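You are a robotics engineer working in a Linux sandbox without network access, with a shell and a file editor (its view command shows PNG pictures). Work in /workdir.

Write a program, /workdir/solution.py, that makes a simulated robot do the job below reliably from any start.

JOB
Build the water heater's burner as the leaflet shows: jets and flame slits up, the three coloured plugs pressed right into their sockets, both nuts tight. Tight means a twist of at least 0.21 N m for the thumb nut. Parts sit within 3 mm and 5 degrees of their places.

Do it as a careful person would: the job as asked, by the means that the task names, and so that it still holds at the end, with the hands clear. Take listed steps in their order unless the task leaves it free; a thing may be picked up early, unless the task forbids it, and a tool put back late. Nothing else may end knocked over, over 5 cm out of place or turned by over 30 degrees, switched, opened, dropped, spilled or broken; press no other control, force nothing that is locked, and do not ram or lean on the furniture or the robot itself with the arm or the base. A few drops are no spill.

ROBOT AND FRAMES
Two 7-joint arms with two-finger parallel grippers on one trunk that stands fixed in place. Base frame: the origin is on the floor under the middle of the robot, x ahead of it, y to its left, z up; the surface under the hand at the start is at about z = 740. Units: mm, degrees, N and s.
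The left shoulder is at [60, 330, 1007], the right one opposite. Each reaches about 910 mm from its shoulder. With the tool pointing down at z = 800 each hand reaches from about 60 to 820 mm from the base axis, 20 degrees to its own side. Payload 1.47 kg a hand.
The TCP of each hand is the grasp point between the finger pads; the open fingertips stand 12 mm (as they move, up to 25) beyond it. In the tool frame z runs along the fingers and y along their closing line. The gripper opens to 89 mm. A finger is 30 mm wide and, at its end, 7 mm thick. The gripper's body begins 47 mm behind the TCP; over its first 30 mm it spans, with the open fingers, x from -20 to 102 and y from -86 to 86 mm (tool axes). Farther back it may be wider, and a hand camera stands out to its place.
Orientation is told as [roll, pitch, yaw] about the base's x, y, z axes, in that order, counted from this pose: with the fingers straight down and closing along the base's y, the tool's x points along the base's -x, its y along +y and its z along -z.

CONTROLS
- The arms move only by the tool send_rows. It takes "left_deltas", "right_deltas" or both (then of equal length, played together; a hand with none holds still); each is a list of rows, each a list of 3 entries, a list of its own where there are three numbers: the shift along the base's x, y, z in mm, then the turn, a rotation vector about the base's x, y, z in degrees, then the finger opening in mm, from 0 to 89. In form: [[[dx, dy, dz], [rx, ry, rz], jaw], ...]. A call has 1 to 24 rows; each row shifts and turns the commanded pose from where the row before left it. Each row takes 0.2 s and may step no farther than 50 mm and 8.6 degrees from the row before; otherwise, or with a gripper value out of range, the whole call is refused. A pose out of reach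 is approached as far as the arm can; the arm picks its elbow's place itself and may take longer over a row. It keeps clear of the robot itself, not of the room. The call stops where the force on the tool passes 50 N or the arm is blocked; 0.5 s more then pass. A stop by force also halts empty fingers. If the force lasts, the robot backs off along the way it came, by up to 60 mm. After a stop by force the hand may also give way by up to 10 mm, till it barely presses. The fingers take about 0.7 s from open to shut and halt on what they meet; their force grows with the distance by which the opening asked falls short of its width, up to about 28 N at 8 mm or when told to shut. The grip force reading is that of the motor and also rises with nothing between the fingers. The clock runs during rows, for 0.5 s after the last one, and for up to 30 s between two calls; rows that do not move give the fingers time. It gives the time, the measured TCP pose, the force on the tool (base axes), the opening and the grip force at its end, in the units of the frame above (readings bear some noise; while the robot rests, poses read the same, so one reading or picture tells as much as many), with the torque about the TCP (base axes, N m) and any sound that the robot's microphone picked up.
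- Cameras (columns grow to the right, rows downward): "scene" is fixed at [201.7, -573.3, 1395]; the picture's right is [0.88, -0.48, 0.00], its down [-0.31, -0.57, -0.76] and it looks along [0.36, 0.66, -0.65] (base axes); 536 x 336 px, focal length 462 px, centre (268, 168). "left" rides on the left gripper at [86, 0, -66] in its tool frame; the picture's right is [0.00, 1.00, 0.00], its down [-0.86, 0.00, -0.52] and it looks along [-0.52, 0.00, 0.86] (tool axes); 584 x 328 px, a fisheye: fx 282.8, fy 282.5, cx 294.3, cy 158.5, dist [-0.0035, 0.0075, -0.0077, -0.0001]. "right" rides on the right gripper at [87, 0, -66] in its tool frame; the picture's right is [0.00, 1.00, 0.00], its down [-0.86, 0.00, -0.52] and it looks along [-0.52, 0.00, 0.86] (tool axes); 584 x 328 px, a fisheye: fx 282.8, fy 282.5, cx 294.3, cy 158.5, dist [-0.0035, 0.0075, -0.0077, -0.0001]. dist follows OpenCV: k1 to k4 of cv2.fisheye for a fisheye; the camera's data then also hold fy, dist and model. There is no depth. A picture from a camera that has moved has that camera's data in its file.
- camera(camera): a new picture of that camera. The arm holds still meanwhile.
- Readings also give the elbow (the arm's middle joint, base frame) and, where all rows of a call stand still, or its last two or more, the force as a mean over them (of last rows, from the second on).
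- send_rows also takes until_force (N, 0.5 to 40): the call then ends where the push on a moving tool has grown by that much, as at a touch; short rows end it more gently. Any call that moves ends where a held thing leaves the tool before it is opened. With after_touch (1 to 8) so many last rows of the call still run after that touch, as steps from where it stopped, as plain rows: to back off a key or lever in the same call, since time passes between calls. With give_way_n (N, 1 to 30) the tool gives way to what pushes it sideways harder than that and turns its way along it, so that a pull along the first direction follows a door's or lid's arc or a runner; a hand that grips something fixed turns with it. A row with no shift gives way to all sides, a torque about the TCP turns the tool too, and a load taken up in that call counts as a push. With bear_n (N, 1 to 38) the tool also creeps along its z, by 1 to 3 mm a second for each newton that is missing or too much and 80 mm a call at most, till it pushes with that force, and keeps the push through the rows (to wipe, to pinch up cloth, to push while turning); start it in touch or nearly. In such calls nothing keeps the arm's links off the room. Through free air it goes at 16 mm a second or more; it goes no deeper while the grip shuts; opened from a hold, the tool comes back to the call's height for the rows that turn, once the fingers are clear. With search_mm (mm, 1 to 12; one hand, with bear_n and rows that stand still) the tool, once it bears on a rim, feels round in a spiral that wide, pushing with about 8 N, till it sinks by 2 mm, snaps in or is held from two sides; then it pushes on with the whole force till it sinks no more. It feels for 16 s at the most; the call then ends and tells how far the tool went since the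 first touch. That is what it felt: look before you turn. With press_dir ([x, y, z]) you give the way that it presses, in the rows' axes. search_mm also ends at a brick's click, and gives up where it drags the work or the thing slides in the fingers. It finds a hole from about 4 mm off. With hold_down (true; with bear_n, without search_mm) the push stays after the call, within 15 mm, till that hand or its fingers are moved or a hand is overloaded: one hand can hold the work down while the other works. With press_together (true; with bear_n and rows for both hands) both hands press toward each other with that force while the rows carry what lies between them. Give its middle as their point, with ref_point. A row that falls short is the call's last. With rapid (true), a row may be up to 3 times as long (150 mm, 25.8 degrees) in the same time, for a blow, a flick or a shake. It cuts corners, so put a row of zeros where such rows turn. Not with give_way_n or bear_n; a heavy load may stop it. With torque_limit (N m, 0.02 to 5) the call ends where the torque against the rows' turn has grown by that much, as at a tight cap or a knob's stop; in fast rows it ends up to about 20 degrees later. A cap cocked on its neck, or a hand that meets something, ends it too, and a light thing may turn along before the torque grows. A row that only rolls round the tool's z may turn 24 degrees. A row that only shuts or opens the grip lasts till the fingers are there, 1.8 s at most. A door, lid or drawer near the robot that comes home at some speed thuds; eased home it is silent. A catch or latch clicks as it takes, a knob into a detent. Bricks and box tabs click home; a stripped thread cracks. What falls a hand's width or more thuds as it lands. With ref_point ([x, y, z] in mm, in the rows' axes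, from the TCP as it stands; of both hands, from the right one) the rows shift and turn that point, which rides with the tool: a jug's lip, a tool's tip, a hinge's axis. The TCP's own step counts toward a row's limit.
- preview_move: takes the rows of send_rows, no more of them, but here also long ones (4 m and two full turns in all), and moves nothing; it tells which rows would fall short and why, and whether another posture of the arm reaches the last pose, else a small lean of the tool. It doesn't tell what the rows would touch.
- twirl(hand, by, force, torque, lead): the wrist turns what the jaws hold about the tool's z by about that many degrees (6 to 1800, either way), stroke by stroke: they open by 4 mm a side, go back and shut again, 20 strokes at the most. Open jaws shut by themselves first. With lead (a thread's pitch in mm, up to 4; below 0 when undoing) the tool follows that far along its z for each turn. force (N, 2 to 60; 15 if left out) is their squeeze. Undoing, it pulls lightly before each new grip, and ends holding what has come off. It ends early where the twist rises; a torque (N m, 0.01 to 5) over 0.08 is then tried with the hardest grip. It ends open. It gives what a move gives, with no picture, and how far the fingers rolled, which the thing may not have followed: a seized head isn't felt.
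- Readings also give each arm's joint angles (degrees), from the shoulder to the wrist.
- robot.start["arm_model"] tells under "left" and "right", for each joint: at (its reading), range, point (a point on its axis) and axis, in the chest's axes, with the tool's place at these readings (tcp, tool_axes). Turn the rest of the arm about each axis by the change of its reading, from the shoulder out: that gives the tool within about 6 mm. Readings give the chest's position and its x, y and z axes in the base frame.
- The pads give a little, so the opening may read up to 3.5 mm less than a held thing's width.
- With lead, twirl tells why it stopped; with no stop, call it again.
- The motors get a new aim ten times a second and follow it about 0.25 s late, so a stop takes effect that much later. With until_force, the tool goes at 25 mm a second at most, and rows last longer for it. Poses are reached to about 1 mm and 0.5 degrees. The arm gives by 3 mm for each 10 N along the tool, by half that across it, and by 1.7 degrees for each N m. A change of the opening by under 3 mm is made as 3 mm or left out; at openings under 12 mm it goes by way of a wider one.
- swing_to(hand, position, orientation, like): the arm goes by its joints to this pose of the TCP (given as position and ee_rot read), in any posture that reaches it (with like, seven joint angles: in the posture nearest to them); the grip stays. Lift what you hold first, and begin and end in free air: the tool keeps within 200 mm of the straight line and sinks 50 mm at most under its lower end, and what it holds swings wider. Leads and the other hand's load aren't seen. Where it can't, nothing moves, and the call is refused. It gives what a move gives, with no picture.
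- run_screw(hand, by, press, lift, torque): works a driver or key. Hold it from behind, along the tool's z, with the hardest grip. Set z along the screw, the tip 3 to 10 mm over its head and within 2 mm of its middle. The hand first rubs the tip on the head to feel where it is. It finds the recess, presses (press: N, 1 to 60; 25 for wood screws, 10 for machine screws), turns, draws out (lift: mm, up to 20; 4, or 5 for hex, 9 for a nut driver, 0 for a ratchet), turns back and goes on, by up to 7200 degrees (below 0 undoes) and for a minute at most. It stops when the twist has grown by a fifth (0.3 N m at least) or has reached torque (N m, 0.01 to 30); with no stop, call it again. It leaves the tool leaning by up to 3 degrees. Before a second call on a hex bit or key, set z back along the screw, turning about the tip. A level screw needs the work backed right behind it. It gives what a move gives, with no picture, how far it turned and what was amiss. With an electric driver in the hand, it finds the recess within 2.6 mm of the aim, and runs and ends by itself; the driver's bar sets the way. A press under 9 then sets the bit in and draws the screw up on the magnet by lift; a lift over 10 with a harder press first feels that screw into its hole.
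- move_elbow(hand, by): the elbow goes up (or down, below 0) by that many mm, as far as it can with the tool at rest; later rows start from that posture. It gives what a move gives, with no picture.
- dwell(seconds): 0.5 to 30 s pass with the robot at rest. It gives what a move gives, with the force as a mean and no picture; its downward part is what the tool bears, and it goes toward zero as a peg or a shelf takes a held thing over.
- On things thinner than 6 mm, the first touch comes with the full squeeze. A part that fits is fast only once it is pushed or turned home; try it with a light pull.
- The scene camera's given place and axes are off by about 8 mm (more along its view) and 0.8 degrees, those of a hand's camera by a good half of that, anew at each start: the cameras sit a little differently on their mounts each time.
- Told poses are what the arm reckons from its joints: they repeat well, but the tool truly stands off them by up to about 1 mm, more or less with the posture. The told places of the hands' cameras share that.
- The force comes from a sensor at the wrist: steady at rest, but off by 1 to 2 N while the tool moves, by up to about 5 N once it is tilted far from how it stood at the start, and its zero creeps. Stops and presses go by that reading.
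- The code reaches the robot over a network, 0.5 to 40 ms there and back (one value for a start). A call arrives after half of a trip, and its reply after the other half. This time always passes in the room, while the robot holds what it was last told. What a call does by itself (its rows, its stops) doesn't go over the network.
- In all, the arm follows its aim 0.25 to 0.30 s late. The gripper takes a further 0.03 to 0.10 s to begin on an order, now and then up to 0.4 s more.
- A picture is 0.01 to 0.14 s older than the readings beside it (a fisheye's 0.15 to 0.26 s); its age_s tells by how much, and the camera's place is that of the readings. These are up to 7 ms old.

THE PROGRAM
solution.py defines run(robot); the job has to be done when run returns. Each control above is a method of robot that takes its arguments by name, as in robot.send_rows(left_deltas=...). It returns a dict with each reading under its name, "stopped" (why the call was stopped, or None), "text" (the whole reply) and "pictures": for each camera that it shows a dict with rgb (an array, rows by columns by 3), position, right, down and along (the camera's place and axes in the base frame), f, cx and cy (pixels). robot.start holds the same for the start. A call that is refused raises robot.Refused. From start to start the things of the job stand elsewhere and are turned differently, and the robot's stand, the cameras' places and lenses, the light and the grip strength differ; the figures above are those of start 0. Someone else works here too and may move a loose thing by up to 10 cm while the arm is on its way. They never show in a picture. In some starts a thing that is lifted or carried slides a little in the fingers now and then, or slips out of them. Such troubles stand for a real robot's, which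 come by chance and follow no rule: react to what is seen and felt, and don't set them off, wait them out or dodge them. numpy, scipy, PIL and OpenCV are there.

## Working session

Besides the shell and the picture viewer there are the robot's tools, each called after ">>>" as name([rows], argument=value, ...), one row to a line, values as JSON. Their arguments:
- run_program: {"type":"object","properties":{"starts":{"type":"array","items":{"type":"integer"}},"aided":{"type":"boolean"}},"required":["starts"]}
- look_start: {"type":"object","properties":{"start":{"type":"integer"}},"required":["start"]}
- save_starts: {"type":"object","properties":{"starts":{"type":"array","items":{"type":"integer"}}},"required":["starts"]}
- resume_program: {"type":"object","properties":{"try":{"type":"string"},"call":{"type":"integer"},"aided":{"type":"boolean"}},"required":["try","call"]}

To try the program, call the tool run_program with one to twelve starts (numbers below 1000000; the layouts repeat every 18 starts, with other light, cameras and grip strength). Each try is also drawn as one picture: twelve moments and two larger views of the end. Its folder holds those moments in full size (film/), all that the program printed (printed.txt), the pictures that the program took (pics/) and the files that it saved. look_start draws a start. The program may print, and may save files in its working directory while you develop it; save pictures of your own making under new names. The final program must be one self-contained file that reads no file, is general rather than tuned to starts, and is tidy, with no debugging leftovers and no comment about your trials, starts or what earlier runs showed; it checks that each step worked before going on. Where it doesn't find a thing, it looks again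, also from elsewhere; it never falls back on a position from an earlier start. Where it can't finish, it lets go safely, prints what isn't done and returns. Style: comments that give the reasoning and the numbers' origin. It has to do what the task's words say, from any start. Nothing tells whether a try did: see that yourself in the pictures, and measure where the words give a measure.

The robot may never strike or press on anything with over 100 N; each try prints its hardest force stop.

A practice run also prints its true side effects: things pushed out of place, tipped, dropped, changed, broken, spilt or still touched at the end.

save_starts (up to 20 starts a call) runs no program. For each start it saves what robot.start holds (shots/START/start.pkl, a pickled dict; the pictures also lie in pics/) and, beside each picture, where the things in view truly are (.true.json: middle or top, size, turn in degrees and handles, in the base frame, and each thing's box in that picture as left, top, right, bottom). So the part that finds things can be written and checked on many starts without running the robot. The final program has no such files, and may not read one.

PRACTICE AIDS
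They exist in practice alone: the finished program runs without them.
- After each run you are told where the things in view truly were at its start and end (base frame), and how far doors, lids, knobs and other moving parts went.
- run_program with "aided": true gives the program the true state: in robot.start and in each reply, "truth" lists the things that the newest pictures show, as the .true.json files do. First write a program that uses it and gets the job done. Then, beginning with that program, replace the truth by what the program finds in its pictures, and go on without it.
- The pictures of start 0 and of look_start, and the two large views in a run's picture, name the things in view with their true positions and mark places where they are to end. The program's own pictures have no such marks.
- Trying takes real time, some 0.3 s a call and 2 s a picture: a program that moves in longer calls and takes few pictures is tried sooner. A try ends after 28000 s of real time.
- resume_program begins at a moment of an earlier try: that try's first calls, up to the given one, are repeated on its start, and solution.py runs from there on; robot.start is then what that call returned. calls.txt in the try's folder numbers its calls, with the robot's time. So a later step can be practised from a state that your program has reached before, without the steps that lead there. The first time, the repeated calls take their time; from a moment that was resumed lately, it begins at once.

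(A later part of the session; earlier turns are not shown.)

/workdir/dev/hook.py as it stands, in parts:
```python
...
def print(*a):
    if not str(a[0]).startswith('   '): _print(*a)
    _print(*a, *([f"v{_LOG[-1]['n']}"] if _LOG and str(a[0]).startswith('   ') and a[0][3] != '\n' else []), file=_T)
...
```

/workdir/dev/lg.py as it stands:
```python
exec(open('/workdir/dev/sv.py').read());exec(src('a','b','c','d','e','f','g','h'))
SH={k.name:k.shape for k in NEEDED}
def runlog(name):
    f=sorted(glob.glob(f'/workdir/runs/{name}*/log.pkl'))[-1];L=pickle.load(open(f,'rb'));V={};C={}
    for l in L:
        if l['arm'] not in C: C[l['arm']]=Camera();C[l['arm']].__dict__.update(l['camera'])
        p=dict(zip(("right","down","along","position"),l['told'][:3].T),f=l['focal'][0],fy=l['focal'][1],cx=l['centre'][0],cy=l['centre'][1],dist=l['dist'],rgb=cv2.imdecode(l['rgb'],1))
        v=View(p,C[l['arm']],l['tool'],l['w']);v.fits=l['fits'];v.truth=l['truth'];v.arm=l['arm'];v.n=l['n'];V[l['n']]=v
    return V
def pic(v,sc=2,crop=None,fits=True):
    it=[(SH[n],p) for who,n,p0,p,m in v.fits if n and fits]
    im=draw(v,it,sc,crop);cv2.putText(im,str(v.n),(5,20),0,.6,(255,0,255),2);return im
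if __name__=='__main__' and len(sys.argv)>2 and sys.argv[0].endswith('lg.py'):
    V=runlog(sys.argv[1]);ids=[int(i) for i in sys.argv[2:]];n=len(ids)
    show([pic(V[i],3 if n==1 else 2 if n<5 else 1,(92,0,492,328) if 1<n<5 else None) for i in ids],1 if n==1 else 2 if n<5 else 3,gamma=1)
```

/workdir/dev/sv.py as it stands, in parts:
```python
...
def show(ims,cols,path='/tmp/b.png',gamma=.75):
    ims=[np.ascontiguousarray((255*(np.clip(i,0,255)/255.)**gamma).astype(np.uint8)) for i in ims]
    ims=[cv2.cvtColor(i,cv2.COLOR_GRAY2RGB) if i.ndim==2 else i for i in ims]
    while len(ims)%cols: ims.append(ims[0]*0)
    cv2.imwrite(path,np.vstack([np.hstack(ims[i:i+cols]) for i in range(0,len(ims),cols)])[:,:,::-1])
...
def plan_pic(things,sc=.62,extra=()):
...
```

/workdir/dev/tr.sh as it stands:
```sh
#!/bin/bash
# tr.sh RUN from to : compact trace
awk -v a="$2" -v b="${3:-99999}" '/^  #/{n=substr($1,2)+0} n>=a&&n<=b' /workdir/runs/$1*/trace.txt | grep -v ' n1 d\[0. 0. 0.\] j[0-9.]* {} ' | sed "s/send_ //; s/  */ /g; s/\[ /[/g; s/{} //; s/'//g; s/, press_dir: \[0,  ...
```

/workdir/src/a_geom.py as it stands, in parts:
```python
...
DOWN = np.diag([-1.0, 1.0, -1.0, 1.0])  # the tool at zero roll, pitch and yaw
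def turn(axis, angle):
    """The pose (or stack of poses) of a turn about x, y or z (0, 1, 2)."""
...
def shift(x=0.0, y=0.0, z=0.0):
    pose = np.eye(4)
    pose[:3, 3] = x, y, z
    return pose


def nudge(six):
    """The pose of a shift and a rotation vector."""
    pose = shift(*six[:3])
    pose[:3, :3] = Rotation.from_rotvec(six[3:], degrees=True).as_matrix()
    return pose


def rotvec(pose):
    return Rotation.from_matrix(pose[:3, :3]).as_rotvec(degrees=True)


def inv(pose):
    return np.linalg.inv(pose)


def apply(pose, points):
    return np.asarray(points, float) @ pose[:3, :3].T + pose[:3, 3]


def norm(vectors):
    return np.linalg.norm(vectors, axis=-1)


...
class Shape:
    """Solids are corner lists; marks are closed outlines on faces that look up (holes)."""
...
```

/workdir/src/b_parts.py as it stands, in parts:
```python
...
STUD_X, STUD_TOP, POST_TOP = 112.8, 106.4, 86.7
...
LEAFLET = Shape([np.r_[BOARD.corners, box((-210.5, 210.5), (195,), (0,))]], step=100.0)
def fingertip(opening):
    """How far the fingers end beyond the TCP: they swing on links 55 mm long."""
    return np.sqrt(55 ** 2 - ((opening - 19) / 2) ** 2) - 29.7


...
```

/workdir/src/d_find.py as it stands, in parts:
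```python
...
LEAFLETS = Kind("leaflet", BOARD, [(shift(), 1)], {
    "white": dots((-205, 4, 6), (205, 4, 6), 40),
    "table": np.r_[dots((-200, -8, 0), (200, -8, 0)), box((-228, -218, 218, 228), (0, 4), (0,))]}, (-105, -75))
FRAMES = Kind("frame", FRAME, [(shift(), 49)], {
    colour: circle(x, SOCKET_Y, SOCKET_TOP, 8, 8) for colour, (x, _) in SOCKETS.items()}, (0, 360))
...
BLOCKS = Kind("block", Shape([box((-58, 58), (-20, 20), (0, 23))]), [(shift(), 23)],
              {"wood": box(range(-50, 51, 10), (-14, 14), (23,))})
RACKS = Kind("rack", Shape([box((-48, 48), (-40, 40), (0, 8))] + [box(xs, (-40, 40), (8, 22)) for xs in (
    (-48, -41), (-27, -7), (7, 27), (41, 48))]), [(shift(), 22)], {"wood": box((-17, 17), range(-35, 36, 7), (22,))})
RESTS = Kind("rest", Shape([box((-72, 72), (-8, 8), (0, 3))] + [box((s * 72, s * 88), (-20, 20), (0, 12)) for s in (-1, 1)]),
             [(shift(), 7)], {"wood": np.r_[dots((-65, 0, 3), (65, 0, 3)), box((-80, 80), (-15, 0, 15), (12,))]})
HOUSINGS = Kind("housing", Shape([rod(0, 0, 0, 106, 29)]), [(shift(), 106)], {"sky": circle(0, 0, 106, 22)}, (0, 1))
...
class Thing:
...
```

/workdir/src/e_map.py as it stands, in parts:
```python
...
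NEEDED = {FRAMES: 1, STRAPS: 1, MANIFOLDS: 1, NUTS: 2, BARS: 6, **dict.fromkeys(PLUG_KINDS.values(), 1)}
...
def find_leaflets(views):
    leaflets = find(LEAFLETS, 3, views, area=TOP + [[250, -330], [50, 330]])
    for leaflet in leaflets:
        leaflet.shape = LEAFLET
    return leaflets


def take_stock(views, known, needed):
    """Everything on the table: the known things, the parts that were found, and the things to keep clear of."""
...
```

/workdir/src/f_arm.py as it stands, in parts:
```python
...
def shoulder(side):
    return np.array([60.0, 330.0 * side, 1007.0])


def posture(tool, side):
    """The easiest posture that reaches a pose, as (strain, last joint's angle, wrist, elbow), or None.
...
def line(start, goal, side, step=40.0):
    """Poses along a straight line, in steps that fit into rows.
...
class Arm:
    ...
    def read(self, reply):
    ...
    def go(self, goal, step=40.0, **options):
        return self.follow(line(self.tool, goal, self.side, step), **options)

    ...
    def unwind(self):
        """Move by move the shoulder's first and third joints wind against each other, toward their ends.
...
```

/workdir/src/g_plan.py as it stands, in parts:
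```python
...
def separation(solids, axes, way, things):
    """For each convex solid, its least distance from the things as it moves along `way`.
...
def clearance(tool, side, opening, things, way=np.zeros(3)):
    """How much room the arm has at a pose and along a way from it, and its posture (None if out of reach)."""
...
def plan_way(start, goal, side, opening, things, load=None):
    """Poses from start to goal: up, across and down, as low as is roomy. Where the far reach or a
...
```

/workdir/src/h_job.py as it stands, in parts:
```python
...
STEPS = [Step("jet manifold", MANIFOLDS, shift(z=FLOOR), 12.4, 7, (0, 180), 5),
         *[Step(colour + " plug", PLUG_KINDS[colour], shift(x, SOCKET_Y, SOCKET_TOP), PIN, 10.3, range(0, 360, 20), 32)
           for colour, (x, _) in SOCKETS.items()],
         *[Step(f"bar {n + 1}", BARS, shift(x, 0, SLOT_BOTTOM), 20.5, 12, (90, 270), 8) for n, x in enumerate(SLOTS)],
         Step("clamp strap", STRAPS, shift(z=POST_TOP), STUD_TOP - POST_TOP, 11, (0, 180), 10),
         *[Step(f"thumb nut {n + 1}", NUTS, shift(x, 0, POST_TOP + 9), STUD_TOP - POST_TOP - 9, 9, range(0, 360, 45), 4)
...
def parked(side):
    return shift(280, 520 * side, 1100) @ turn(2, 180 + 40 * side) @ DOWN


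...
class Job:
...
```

View /tmp/b.png

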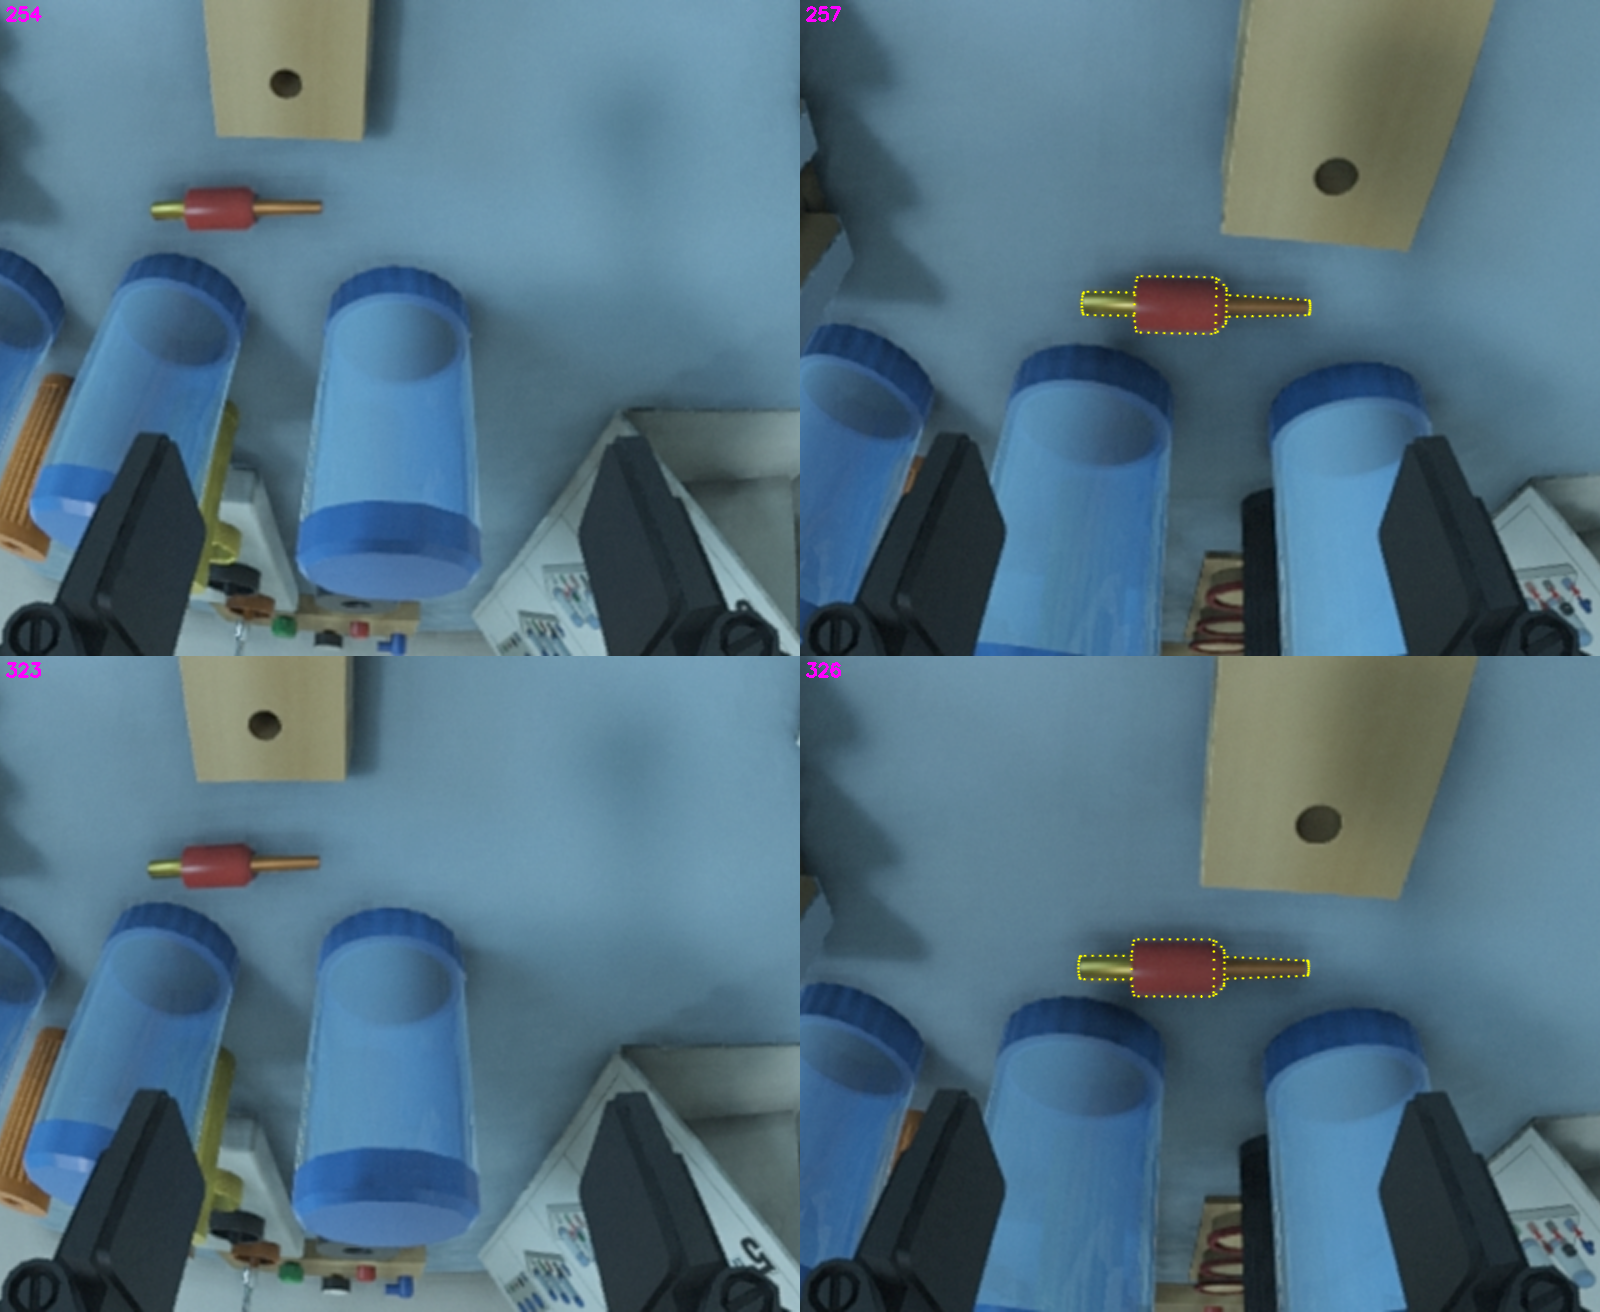

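```bash
cd /workdir && export OPENBLAS_NUM_THREADS=1 && cat > /tmp/t1.py <<'E'
exec(open('/workdir/dev/lg.py').read())
np.set_printoptions(precision=1,suppress=True)
for run,n,p,w in (('023_start7',257,[623.6,-234.1,767.2],60),('023_start7',326,[627.3,-235.4,764.7],60),('023_start9',183,[647.7,-257.6,771.6],15)):
    V=runlog(run);v=V[n];tool=v.tool.copy();tool[:3,3]=p
    pose=v.fits[-1][3]
    print(run,n,'tip',fingertip(w),'z axis',tool[:3,2].round(2),'y',tool[:3,1].round(2))
    print(apply(inv(tool)@pose,[[0,0,-14.5],[0,0,0],[0,0,20.5],[0,0,45.3]]))
    tr=v.truth['things'] if isinstance(v.truth,dict) else v.truth
    for t in tr:
        if norm(np.array(t['centre'])-pose[:3,3])<30: print(t['name'],t['centre'],t['size'],apply(inv(tool),t['centre']),'mine',apply(pose,[0,0,15.4]))
E
python3 /tmp/t1.py; python3 dev/lg.py 023_start9 180 183 250 253
```

```text
023_start7 257 tip 21.33675146401855 z axis [ 0.  -0.3 -1. ] y [ 1.   0.1 -0. ]
[[ -1.8 -29.8  23. ]
 [ -2.  -15.3  22.8]
 [ -2.3   5.2  22.4]
 [ -2.6  30.   22. ]]
flame probe [625.0, -244.0, 747.0] [15.0, 15.0, 60.0] [-4.3  1.  22.1] mine [ 624.  -242.2  746.1]
023_start7 326 tip 21.33675146401855 z axis [ 0.  -0.3 -0.9] y [ 1.   0.1 -0. ]
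[[ -4.8 -30.2  20.6]
 [ -4.8 -15.7  20.5]
 [ -4.9   4.8  20.5]
 [ -4.9  29.6  20.4]]
flame probe [628.0, -248.0, 747.0] [15.0, 15.0, 60.0] [-6.7  0.  20.7] mine [ 627.6 -246.2  746.6]
023_start9 183 tip 25.263624334645183 z axis [-0.3 -0.  -1. ] y [-0.3 -0.9  0.1]
[[ 11.9  -2.6  21.3]
 [ -1.7   0.4  25.1]
 [-21.1   4.5  30.5]
 [-44.5   9.5  37. ]]
pilot nozzle [624.0, -257.0, 747.0] [15.0, 15.0, 60.0] [-15.9   4.2  30. ] mine [ 624.  -256.2  747.8]
```

View /tmp/b.png

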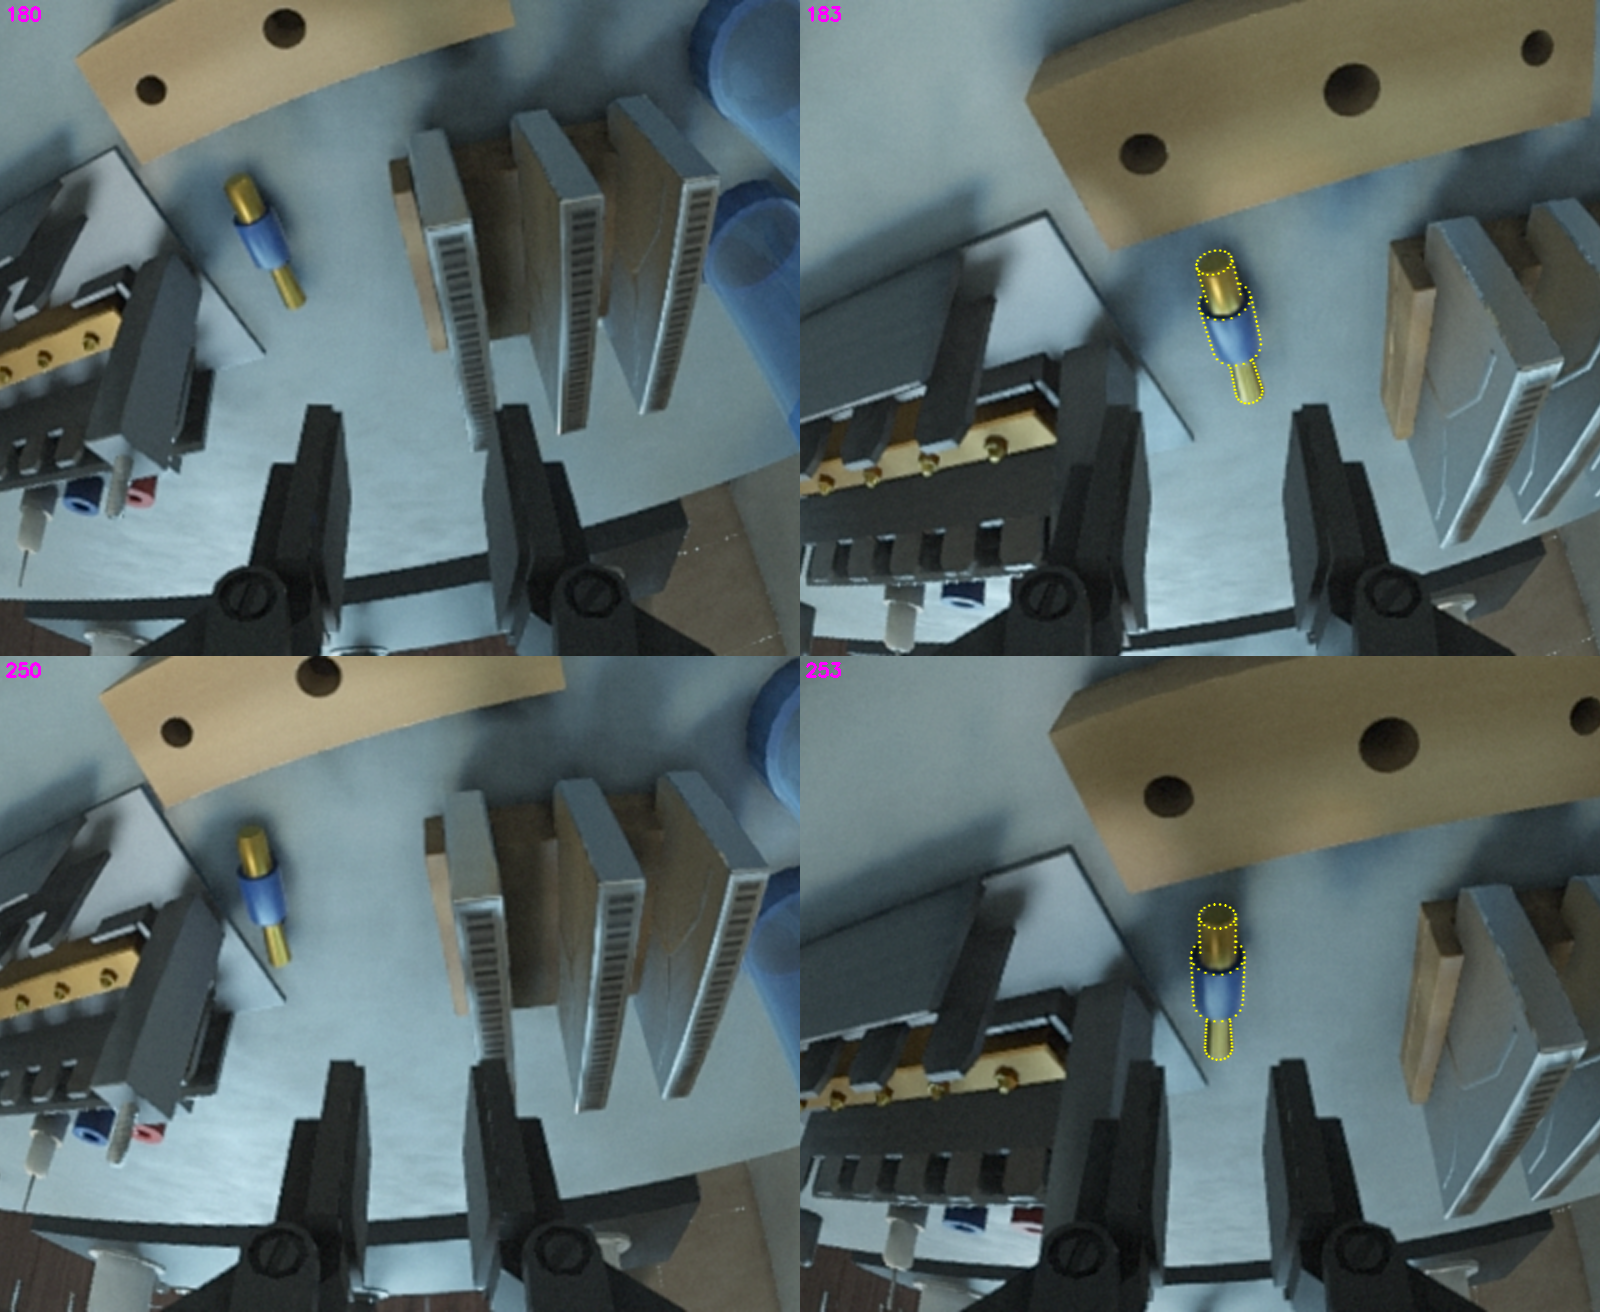

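```bash
cd /workdir && export OPENBLAS_NUM_THREADS=1 && dev/tr.sh 023_start8 121 146 260; echo; dev/tr.sh 023_start11 121 148 260 | head -30
```

```text
 #122 r n1 d[0.4 -0.4 -20.6] j81.0 -> p[684.1 -183.8 793.5] F[-0.2 -0.1 -0.1] T[0.01, -0.04, -0.01] w80.9 
 #123 r n10 d[-0.3 -0.2 -29.7] j81.0 {until_force: 5} -> p[683.8 -184.3 763. ] F[0.1 -0.1 -0.1] T[0.01, 0.0, 0.0] w80.9 
 #124 r n3 d[0. 0. 0.] j0.0 -> p[683.8 -184.4 763. ] F[0.1 -0.3 -0.1] T[0.04, 0.01, 0.0] w60.1 
 #125 r n4 d[-0.1 0.6 50.8] j0.0 -> p[683.5 -183.8 814.5] F[-0.3 -0.1 -0.5] T[0.01, -0.03, -0.01] w60.1 
 tru spark plug in tool [-6.8 -0.2 16. ] size [15.0, 15.0, 60.0]
 held [-0.2 -0.4 1.2] 0.49 [-0.9 -0.5 0.6] -6.2 0.53 v127
 #128 r n18 d[-316.3 309. -0.6] j0.0 -> p[366.7 126. 813.2] F[0.2 -0.5 0.2] T[0.07, 0.03, -0.01] w60.1 q[19 37 42 102 -27 56 43]
 tru spark plug in tool [-8.1 0.1 16.1] size [15.0, 15.0, 60.0]
 held [1.6 -0.2 -0.7] 0.39 [4.6 0. -2.6] 0.1 0.48 v130
 #131 r n11 d[0.7 -0.8 -42.9] j0.0 {until_force: 5} -> p[368.6 125.2 770.2] F[0.2 -0.6 0. ] T[0.09, 0.03, -0.01] w60.1 
 #132 r n6 d[-0.9 -0.1 -8.7] j0.0 {until_force: 3} -> p[367.5 125.1 762.9] F[-0.3 -0.2 0. ] T[0.01, -0.02, -0.01] w60.1 the force on the tool changed by as much as was asked; the commanded pose n
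 #133 r n3 d[0. 0. 0.] j68.1 -> p[367.5 125.2 762.9] F[0.3 -0.6 0.2] T[0.08, 0.05, -0.01] w67.6 
 #134 r n4 d[-0.2 0.4 50. ] j68.1 -> p[367. 125.4 813.4] F[-0.1 -0.4 -0.2] T[0.05, -0.03, -0.02] w67.6 
 #135 r n21 d[-57.8 -27.4 50.5] j38.0 -> p[312.3 98.9 862.2] F[-0.2 -0.1 0. ] T[0.02, 0.0, 0.03] w37.5 q[59 39 20 86 -41 97 144]
 right hand out of reach, approached as far as the arm can: row 21 (row 21: the arm would meet the other arm; short by 3.0 mm and 5.0 degrees)
 #136 r n17 d[-32.3 -618.9 237.8] j38.0 -> p[280.4 -520.3 1100.3] F[0.1 -0.3 -0.2] T[0.05, 0.02, -0.01] w37.5 q[33 -58 -38 123 -33 104 40]
 #137 r swing n0 d j {hand: right, position: [280.4, -520.3, 1100.3], orientation: [-0.09999999999999377, 0.200000000000013, 140.0], like: [np.float64(-40.80831492464867), -35, 0, 127, 0, 89, 0]} -> p[280. -520.2 1099.9] F[-0.3 -0.4 -0.3] T[0.05, -0.04, -0.01]
 #138 r n17 d[29.2 618.2 -236. ] j38.0 -> p[308.4 75.3 872.4] F[-0.5 0. 0.1] T[0.03, -0.03, 0.03] w37.5 q[67 33 9 92 -35 93 146]
 right hand out of reach, approached as far as the arm can: row 17 (row 17: the arm would meet the other arm; short by 26.0 mm and 2.0 degrees)
white plug: the arm cannot reach its work
 #139 r n16 d[-28.4 -595.3 227.6] j38.0 -> p[279.3 -520.7 1100.5] F[-0.1 0. -0.3] T[0.01, -0.04, 0.0] w37.5 q[45 -66 -39 122 -39 112 49]
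 #140 r swing n0 d j {hand: right, position: [279.3, -520.7, 1100.5], orientation: [-0.49999999999999434, -0.09999999999999377, 140.0], like: [np.float64(-41.00973373410966), -35, 0, 127, 0, 89, 0]} -> p[279.7 -521. 1100.1] F[0.1 -0.7 0.2] T[0.08, 0.01, 0.0] w
 #141 l n11 d[30.2 -71. -50.8] j89.0 -> p[310.6 448.7 1049.2] F[0.8 -0.4 0.3] T[0.02, 0.14, 0.03] w88.7 
 #144 l n5 d[-0.1 -168.8 0. ] j89.0 -> p[310. 279.8 1049.1] F[0.8 -0.5 0.1] T[0.04, 0.13, 0.05] w88.7 

 #122 r n1 d[-0.5 -2.1 -20.1] j21.0 -> p[640.2 -161.4 798.1] F[-0.3 -0.4 -0.6] T[0.06, -0.05, 0.02] w20.4 
 #123 r n11 d[-0.9 -0.4 -30.2] j21.0 {until_force: 5} -> p[639. -161.2 768.1] F[0. -0.2 -0.2] T[0.03, -0.02, 0.02] w20.4 
 #124 r n3 d[0. 0. 0.] j0.0 -> p[639. -161.2 768. ] F[-0.1 -0.3 -0.1] T[0.06, -0.02, 0.02] w14.8 
 #125 r n4 d[1.7 0.9 49.8] j0.0 -> p[640.6 -160.7 818.2] F[-0.5 -0.3 -0.7] T[0.04, -0.07, 0.02] w14.8 
 tru spark plug in tool [21.9 0.4 19.2] size [15.0, 15.0, 60.0]
 held [-1. 0.4 -0.7] 0.26 [-5.4 0.3 1.1] 15.2 0.3 v127
 #128 r n24 d[-169.7 238.1 91.6] j0.0 -> p[470.5 77.2 910. ] F[0. -0.5 -0.2] T[0.07, 0.0, 0.02] w14.8 q[5 31 49 96 -27 63 -34]
 #129 r n11 d[-64. 90.8 -92.2] j0.0 -> p[405.9 168.3 818. ] F[-0.1 -0.1 0.1] T[0.02, 0.0, 0.02] w14.8 
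 tru spark plug in tool [22.1 -0.1 18.5] size [15.0, 15.0, 60.0]
 held [-2.2 -0. -0.4] 0.58 [-2.6 -0.1 -0. ] 0.4 0.59 v131
 #132 r n11 d[1.7 2. -43.5] j0.0 {until_force: 5} -> p[408.1 170.1 773.4] F[-0.1 -0.3 -0.3] T[0.05, -0.02, 0.02] w14.8 
 #133 r n6 d[-0.6 -0.3 -8.2] j0.0 {until_force: 3} -> p[408.3 169.6 767.6] F[0. -0.2 0.1] T[-0.01, 0.0, 0.01] w14.8 the force on the tool changed by as much as was asked; the commanded pose n
 #134 r n3 d[0. 0. 0.] j22.8 -> p[408.3 169.6 767.6] F[0.2 0.2 -0.2] T[-0.03, 0.03, 0.01] w22.4 
 #135 r n4 d[-1. -1.7 50. ] j22.8 -> p[407.8 167.5 817.6] F[-0.3 0. -0.3] T[0.0, -0.05, 0.01] w22.4 
 #136 r n24 d[-35.4 -22.3 42.1] j38.0 -> p[372.5 145.3 858.7] F[0.4 1.8 -0.7] T[-0.25, -0.01, -0.14] w37.5 q[48 32 24 97 -51 70 73]
 #137 r n10 d[-15.5 -9.8 5.2] j38.0 -> p[360. 136. 863.9] F[0.8 2. -0.8] T[-0.23, -0.01, -0.21] w37.5 
 right hand out of reach, approached as far as the arm can: row 10 (row 10: the arm would meet the other arm; short by 2.0 mm and 6.0 degrees)
 #138 r n18 d[-80. -656. 236.1] j38.0 -> p[280.2 -518.3 1099.1] F[0.3 -0.3 -0.6] T[0.03, 0.04, 0.01] w37.5 q[33 -58 -38 124 -33 104 41]
 #139 r swing n0 d j {hand: right, position: [280.2, -518.3, 1099.1], orientation: [-0.09999999999999377, 0.0, 139.9], like: [np.float64(-40.53480136979067), -35, 0, 127, 0, 89, 0]} -> p[280.4 -518. 1098.8] F[-0.7 -0.5 -0.3] T[0.05, -0.09, 0.01] w37.5 q[-40 -3
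 #140 r n18 d[76.6 653.5 -234.9] j38.0 -> p[355.7 122.9 868.4] F[0.4 2.7 -1. ] T[-0.31, -0.04, -0.26] w37.5 q[42 36 41 99 -67 88 138]
 right hand out of reach, approached as far as the arm can: row 18 (row 18: the arm would meet the other arm; short by 13.0 mm and 1.0 degrees)
white plug: the arm cannot reach its work
 #141 r n18 d[-75.7 -642.9 231.6] j38.0 -> p[279.8 -520.8 1101.5] F[0. -0.1 -0.1] T[0.01, 0.0, 0.02] w37.5 q[18 -49 -34 124 -25 98 30]
 #142 r swing n0 d j {hand: right, position: [279.8, -520.8, 1101.5], orientation: [-0.09999999999999377, -0.2000000000000003, 140.0], like: [np.float64(-40.96000244840916), -35, 0, 127, 0, 89, 0]} -> p[279.8 -520.5 1101.5] F[-0.3 -0.2 -0.1] T[0.03, -0.06, 0.0
 #143 l n11 d[29.8 -69.6 -49.8] j89.0 -> p[310.1 449.5 1049.4] F[-0.6 -0.5 -0.3] T[0.09, -0.09, 0.01] w88.8 
 #146 l n5 d[0.2 -169.9 -0.9] j89.0 -> p[309.3 279.7 1048.7] F[-0.2 -0.4 -0.2] T[0.07, -0.05, -0.01] w88.8 
```

```bash
cd /workdir && export OPENBLAS_NUM_THREADS=1 && dev/tr.sh 023_start10 86 110 260; dev/tr.sh 023_start9 524 545 200; cat dev/sv.py | head -60
```

```text
 #86 r n6 d[-66. -83.8 27.4] j89.0 -> p[280.8 -520. 1100.5] F[-0.2 0.8 -0.3] T[-0.09, -0.03, 0.01] w88.8 
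 #87 r swing n0 d j {hand: right, position: [280.8, -520.0, 1100.5], orientation: [0.09999999999999377, 0.09999999999999377, 139.9], like: [np.float64(-40.712233608788445), -35, 0, 127, 0, 89, 0]} -> p[281. -520.2 1100.9] F[-0.3 0.4 -0.5] T[-0.06, -0.03, 0.0] 
 fit begin frame v[78, 81, 84, 46, 61, 49] match 0.65 moved [0.9 1.3 0. ] rot [0. 0. 0.2] at [624. -49.2 740. ]
 fit begin frame v[78, 81, 84, 46, 61, 49] match 0.65 moved [0.1 0. 0. ] rot [0. 0. -0.] at [624. -49.2 740. ]
 
jet manifold
 #88 r n24 d[408.1 477.8 -230.5] j41.0 -> p[688.9 -42.2 870.5] F[-0.4 0.8 -0.6] T[-0.03, -0.05, -0.04] w41.6 q[1 48 24 71 13 57 -85]
 #91 r n4 d[55.1 4.7 -44.4] j41.0 -> p[743.5 -37.8 826. ] F[-0.5 0.6 -0.4] T[-0.04, -0.07, -0.04] w41.6 
 pick [0.6 0.3 0.4] 0.3 0.54 0.73 v93
 #94 r n1 d[1. 0.5 -20.6] j41.0 -> p[744.7 -36.8 805. ] F[-0.7 0.7 -0.9] T[-0.02, -0.08, -0.05] w41.6 
 #95 r n10 d[-0.3 -0.4 -29.6] j41.0 {until_force: 5} -> p[744.7 -36.9 775.7] F[-0.6 0.4 -0.6] T[0.0, -0.05, -0.04] w41.6 
 #96 r n3 d[0. 0. 0.] j0.0 -> p[744.8 -36.8 775.3] F[-0.6 0.4 -1. ] T[0.03, -0.06, -0.04] w18.1 
 #97 r n4 d[-0.4 -0.4 50.1] j0.0 -> p[744.7 -37.9 825.2] F[-0.7 0.2 -2.4] T[0.04, -0.08, -0.06] w18.1 
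 tru jet manifold in tool [-19.6 0.2 13.1] size [190.0, 18.0, 26.0]
 held [-0.2 0.5 -1.3] 0.5 [-0.3 0.5 -0.9] -2.0 0.55 v99
jet manifold: there is no free way for the hand
 #100 r n3 d[0. 0. 0.] j0.0 -> p[744.8 -37.7 825.1] F[-0.6 0.3 -2.1] T[0.03, -0.07, -0.05] w18.1 
 #101 r n10 d[0.2 0. 50. ] j0.0 {until_force: 15} -> p[744.9 -37.7 874.9] F[-0.9 0.6 -2.5] T[0.01, -0.09, -0.07] w18.1 
Mishap(there is no free way for the hand) [complete:1378, free_hands:1368, put_aside:1270, lay_down:1255, travel:1116, move:1091]
real s 310
 #526 l n2 d[24.4 49.4 -44.6] j35.0 -> p[573.3 172.7 865.3] F[-0.3 -0.4 0.2] T[0.03, -0.05, -0.02] w35.3 
 pick [-0.2 -1.1 0.4] 0.1 0.48 0.6 v528
 #529 l n1 d[-0.2 -1.6 -20.4] j35.0 -> p[574.1 170.8 845. ] F[0. -0.1 0.1] T[0.02, -0.01, 0.0] w35.3 
 #530 l n10 d[-1. 0.5 -29.8] j35.0 {until_force: 5} -> p[572. 170.9 814.5] F[-0.2 0.3 -0.1] T[-0.02, -0.04, -0.01] w35.3 
 #531 l n3 d[0. 0. 0.] j0.0 -> p[572.1 171. 814.6] F[-0.1 0.2 0.1] T[-0.03, -0.05, 0.0] w11.9 
 #532 l n4 d[1. 0.3 50.6] j0.0 -> p[572.8 171.4 865.1] F[-0.5 0.1 -1.2] T[-0.02, -0.07, -0.01] w11.9 
 tru burner bar in tool [-0.1 -0.6 39.5] size [12.0, 110.0, 55.0]
 held [0.1 -0. -0.7] 0.51 [0.5 0. -0.3] -1.4 0.54 v534
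bar 3: there is no free way for the hand
 #535 l n3 d[0. 0. 0.] j0.0 -> p[573. 171.4 865.4] F[-0.4 0.1 -0.9] T[-0.02, -0.06, 0.0] w11.9 
 #536 l n10 d[-0. -0.1 50. ] j0.0 {until_force: 15} -> p[573.1 171.4 915.8] F[-0.4 -0.1 -0.6] T[0.01, -0.07, -0.02] w11.9 
 #537 l n10 d[-153.1 -51.4 -58.6] j0.0 -> p[419.3 120.5 856.7] F[-0.3 0. -1. ] T[0.01, -0.05, -0.01] w11.9 
 tru burner bar in tool [0.7 -0.5 39.7] size [12.0, 110.0, 55.0]
 held [1. 0. -0.3] 0.51 [1.1 -0. -0.5] -0.6 0.54 v539
 #540 l n11 d[0.4 -0.8 -42.9] j0.0 {until_force: 5} -> p[419.2 119.2 813.2] F[-0.4 -0.2 -0.6] T[0.03, -0.07, -0.01] w11.9 
 #541 l n6 d[0.8 0.8 -8.4] j0.0 {until_force: 3} -> p[420.6 119.7 806.7] F[-0.3 -0.1 -0.1] T[0.03, -0.04, -0.01] w11.9 the force on the tool changed by as much as was asked; the commanded pose n
 #542 l n3 d[0. 0. 0.] j19.9 -> p[420.6 119.7 806.7] F[-0.4 0. 0. ] T[0.01, -0.07, -0.01] w19.9 
 #543 l n4 d[0.2 -0. 50. ] j19.9 -> p[420.3 120. 857.5] F[-0.5 0.1 -0.2] T[-0.01, -0.08, 0.0] w19.9 
 #544 l n19 d[-140.3 400. 242.5] j19.9 -> p[279.5 520.7 1099.8] F[-0.5 0. 0. ] T[0.0, -0.08, -0.01] w19.9 q[-8 -39 -21 126 -13 91 14]
 #545 l swing n0 d j {hand: left, position: [279.5, 520.7, 1099.8], orientation: [0.0, 0.0, -140.1], like: [np.float64(-40.98387352772796), -35, 0, 127, 0, 89, 0]} -> p[279.6 521.1 1099.4] F[-0.3 -0.2
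import numpy as np
import pickle,glob,json,sys,time
def src(*names):
    return ''.join(open(f).read() for f in sorted(glob.glob('/workdir/src/*.py')) if not names or f.split('/')[-1][0] in names)
def survey(s):
    f=[g for g in sorted(glob.glob(f'/workdir/runs/0*_start{s}/log.pkl')) if g.split('/')[-2][:3] in('008','011','012')][0]
    L=pickle.load(open(f,'rb'));m={'left':Camera(),'right':Camera()};V=[];T={}
    for l in L:
        v=View(l['pic'],m[l['arm']],l['tool'],l['w']);v.arm=l['arm'];V.append(v)
        tr=l['truth'];tr=tr['things'] if isinstance(tr,dict) else tr
        for t in tr: T[(t['name'],tuple(t['centre']))]=t
    for c in ('scene','left','right'):
        for t in json.load(open(f'/workdir/shots/{s}/pics/000_{c}.true.json'))['things']: T[(t['name'],tuple(t['centre']))]=t
    return V,m,list(T.values())
def show(ims,cols,path='/tmp/b.png',gamma=.75):
    ims=[np.ascontiguousarray((255*(np.clip(i,0,255)/255.)**gamma).astype(np.uint8)) for i in ims]
    ims=[cv2.cvtColor(i,cv2.COLOR_GRAY2RGB) if i.ndim==2 else i for i in ims]
    while len(ims)%cols: ims.append(ims[0]*0)
    cv2.imwrite(path,np.vstack([np.hstack(ims[i:i+cols]) for i in range(0,len(ims),cols)])[:,:,::-1])
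def truth_pose(t):
    x,y,z=t['centre'];n=t['name'];P=shift(x,y,740)@turn(2,t['yaw'])
    if n=='burner frame': return P@shift(0,19)
    if n=='burner bar': return P@turn(2,90)@shift(z=8)
    if n=='clamp strap': return P@shift(z=12)
    if 'leaflet' in n: return P@shift(0,-96.5)
    if n in NAMES: return P@shift(-15,0,7.3)@turn(1,90)
    return P
NAMES={'spark plug':'white','pilot nozzle':'blue','flame probe':'red'}
def shape_of(t):
    n=t['name']
    return PLUGS[NAMES[n]] if n in NAMES else {'burner frame':FRAME,'burner bar':BAR,'clamp strap':STRAP,'thumb nut':NUT,'jet manifold':MANIFOLD}.get(n)
def draw(v,items,sc=3,crop=None,others=()):
    im=cv2.resize((255*(v.rgb/255.)**.8).astype(np.uint8),None,fx=sc,fy=sc,interpolation=cv2.INTER_CUBIC)
    for sh,T in items:
        e=Edges(v,sh,T,others,2)
        for p in e.pixels: cv2.circle(im,tuple(int(round(c)) for c in ((p+.5)*sc-.5)*16),10,(255,255,0),-1,cv2.LINE_AA,4)
    if crop is not None: im=im[crop[1]*sc:crop[3]*sc,crop[0]*sc:crop[2]*sc]
    return im
np.set_printoptions(precision=2,suppress=True,linewidth=200)
def fit_dims(build,P,cases,widths=(3,2,1.5,1,1,.8),fixed=()):
    """cases: list of (view,pose,others)"""
    from scipy.spatial import cKDTree
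    names=[k for k in P if k not in fixed]
    for w in widths:
        sh=build(P);D=[]
        for k in names:
            Q=dict(P);Q[k]+=0.02;s2=build(Q);d,i=cKDTree(s2.points).query(sh.points)
            D.append(np.where((d<0.1)[:,None],s2.points[i]-sh.points,0)/0.02)
        D=np.stack(D,-1);J=[];r=[];t=[]
        for v,pose,oth in cases:
            e=Edges(v,sh,pose,oth,w)
            J.append(np.einsum('ni,nik->nk',e.by_pose[:,:3],D[e.index]));r.append(e.offset);t.append(e.trust*e.weight)
        J,r,t=map(np.concatenate,(J,r,t));x=np.zeros(len(names))
        for it in range(8):
            W=t/(1+((r-J@x)/(0.5*w))**2);x=np.linalg.solve(J.T@(J*W[:,None])+np.eye(len(x)),J.T@(W*r))
        for k,d in zip(names,x): P[k]+=d
    print({k:round(float(v),2) for k,v in P.items()},'med',np.median(abs(r[t>.3])).round(2))
    return P
def calibrated(s):
    V,m,T=survey(s);cal=pickle.load(open('/workdir/dev/cal.pkl','rb'))
```

```bash
cd /workdir && export OPENBLAS_NUM_THREADS=1 && cat > dev/t_way.py <<'E'
exec(open('/workdir/dev/lg.py').read())
import os
def stock(run):
    V=runlog(run);f=f'/tmp/stock_{run}.pkl'
    views=[V[k] for k in sorted(V)][:18]
    if os.path.exists(f):
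        raw=pickle.load(open(f,'rb'));K={k.name:k for k in [*NEEDED,LEAFLETS,BLOCKS,RACKS,RESTS,HOUSINGS]}
        return V,[Thing(LEAFLET if n=='leaflet' else K[n].shape if n else Shape(s,step=200.),p,K.get(n)) for n,s,p in raw]
    things=take_stock(views,find_leaflets(views),NEEDED)
    pickle.dump([(t.kind.name if t.kind else None,t.shape.solids,t.pose) for t in things],open(f,'wb'))
    return V,things
if sys.argv[0].endswith('t_way.py'):
    run,n,kind,si=sys.argv[1],int(sys.argv[2]),sys.argv[3],int(sys.argv[4])
    V,things=stock(run);v=V[n];side=1 if v.arm=='left' else -1
    show([plan_pic(things,1.0)],1,gamma=1)
    pose=v.fits[-1][3];held=inv(v.tool)@pose
    thing=min((t for t in things if t.kind and t.kind.name==kind),key=lambda t:norm((t.pose-pose)[:2,3]))
    oth=[t for t in things if t is not thing];frame=[t for t in things if t.kind is FRAMES][0]
    load=apply(held,thing.shape.corners);step=STEPS[si]
    for place in step.places:
        goal=shift(z=max(STUD_TOP+25-apply(place,thing.shape.corners)[:,2].min(),step.entry+40))@frame.pose@place@inv(held)
        print('goal',goal[:3,3],plan_way(v.tool,goal,side,v.opening,oth,load) is not None)
        for nm,p in (('start',v.tool),('goal',goal)):
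            for z in (0,30,60,100):
                q=shift(z=z)@p
                print(nm,z,round(clearance(q,side,v.opening,oth)[0],1),[(t.kind and t.kind.name,round(s,1)) for t in oth if (s:=separation(apply(q,load)[None],q[:3,:3].T,np.zeros(3),[t])[0])<16])
E
python3 dev/t_way.py 023_start9 534 bar 6; python3 dev/t_way.py 023_start10 99 manifold 0
```

```text
goal [624.27 -83.16 939.25] False
start 0 12.0 []
start 30 12.0 []
start 60 12.0 []
start 100 12.0 []
goal 0 -inf []
goal 30 -inf []
goal 60 -inf []
goal 100 -inf []
goal [624.46 -83.19 939.25] False
start 0 12.0 []
start 30 12.0 []
start 60 12.0 []
start 100 12.0 []
goal 0 -inf []
goal 30 -inf []
goal 60 -inf []
goal 100 -inf []
goal [624.51 -59.63 908.06] False
start 0 -inf []
start 30 -inf []
start 60 -inf []
start 100 -inf []
goal 0 12.0 []
goal 30 12.0 []
goal 60 -inf []
goal 100 -inf []
goal [623.55 -39.4  908.06] False
start 0 -inf []
start 30 -inf []
start 60 -inf []
start 100 -inf []
goal 0 12.0 []
goal 30 12.0 []
goal 60 12.0 []
goal 100 12.0 []
```

View /tmp/b.png

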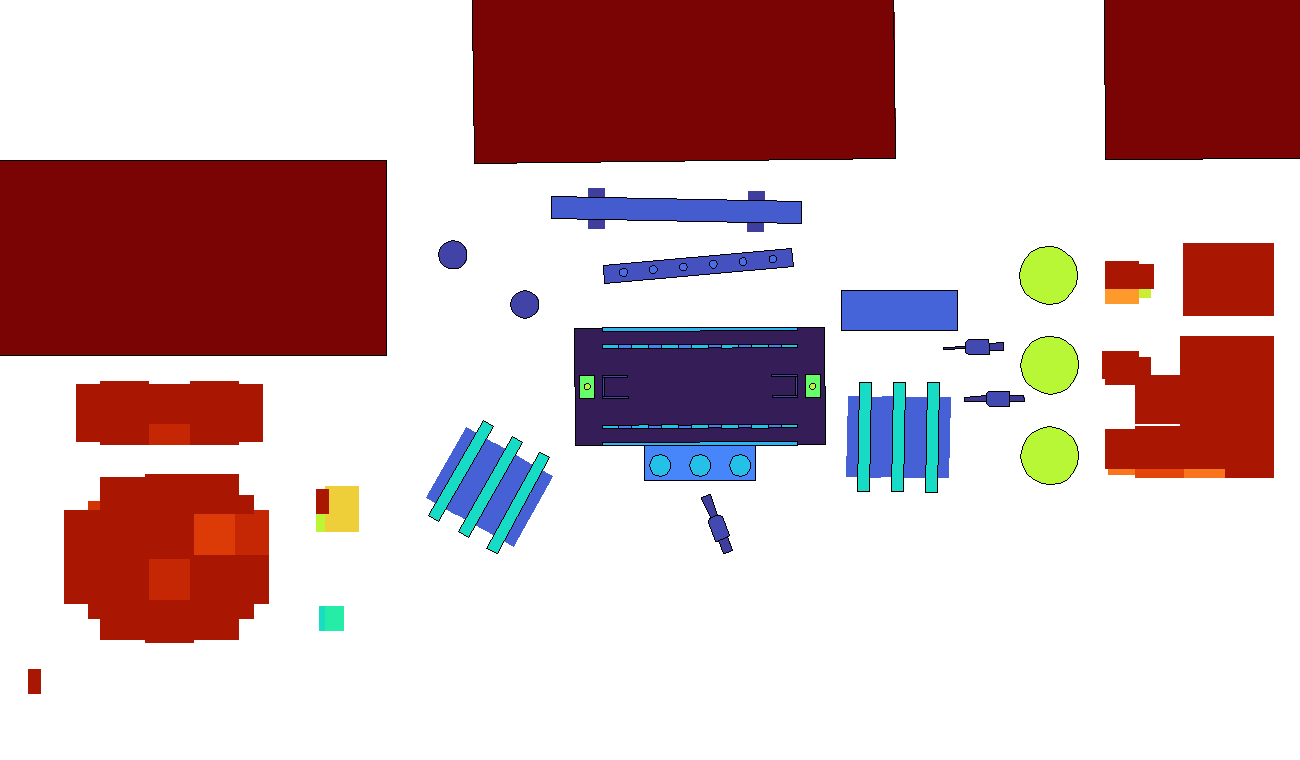

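```bash
cd /workdir && ls dev && cat dev/build.py && grep -l preview dev/*.py; cat > dev/x_prev.py <<'E'
def run(robot):
    import pickle
    job = Job(robot)
    for arm in job.arms.values():
        arm.go(shift(z=max(0, 1060 - arm.tool[2, 3])) @ arm.tool)
        arm.go(parked(arm.side)); arm.unwind()
    rng = np.random.default_rng(int(abs(robot.start['left_position'][0]) * 10))
    out = []
    while len(out) < 700:
        side = rng.choice([1, -1]); arm = job.arms[side]
        near = len(out) % 2
        p = (rng.uniform(300, 520), side * rng.uniform(-330, 60), rng.uniform(765, 940)) if near else (rng.uniform(450, 850), side * rng.uniform(-200, 400), rng.uniform(765, 980))
        a = rng.uniform(0, 2 * np.pi); l = rng.uniform(0, 52)
        tool = nudge(np.r_[p, l * np.cos(a), l * np.sin(a), 0]) @ turn(2, rng.uniform(0, 360)) @ DOWN
        r = posture(tool, side)
        if r is None and posture(shift(*15 * (shoulder(side) - p) / norm(shoulder(side) - p)) @ tool, side) is None: continue
        if not near and r is not None and r[0] < 1.5 and rng.random() < 0.8: continue
        way = line(arm.tool, tool, side)
        way = [way[i] for i in sorted(set(np.linspace(0, len(way) - 1, 24).round().astype(int)))]
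        rows = [[(b[:3, 3] - a[:3, 3]).tolist(), rotvec(b @ inv(a)).tolist(), 60.0] for a, b in zip([arm.tool] + way, way)]
        try: t = robot.preview_move(**{arm.name + '_deltas': rows})['text']
        except Exception as e: t = repr(e)
        out.append((side, tool, len(rows), t))
    pickle.dump(out, open('prev.pkl', 'wb'))
E
python3 dev/build.py dev/x_prev.py
```

```text
build.py
bundle.py
cal.pkl
col.py
hook.py
kin.py
leaf.py
lg.py
lib0.py
lib1.py
logm.py
map0.pkl
map1.pkl
map10.pkl
map11.pkl
map12.pkl
map13.pkl
map14.pkl
map15.pkl
map16.pkl
map17.pkl
map2.pkl
map3.pkl
map4.pkl
map5.pkl
map6.pkl
map7.pkl
map8.pkl
map9.pkl
meas.py
mont.py
slides.py
sm.sh
survey_sol.py
sv.py
t_find.py
t_held.py
t_ins.py
t_ins2.py
t_map.py
t_map2.py
t_plan.py
t_re.py
t_slide.py
t_way.py
tr.sh
v0.py
v_hand.py
v_map.py
v_parts.py
x_dims.py
x_hand.py
x_joint.py
import glob,sys
# build.py [extra.py ...] : src modules (+ dev extras) -> solution.py
args=sys.argv[1:];mods=None
if args and args[0].startswith('-'): mods=args.pop(0)[1:]
s=''.join(open(f).read() for f in sorted(glob.glob('/workdir/src/*.py')) if not mods or f.split('/')[-1][0] in mods)
for a in args: s+='\n\n'+open(a).read()
open('/workdir/solution.py','w').write(s)
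```

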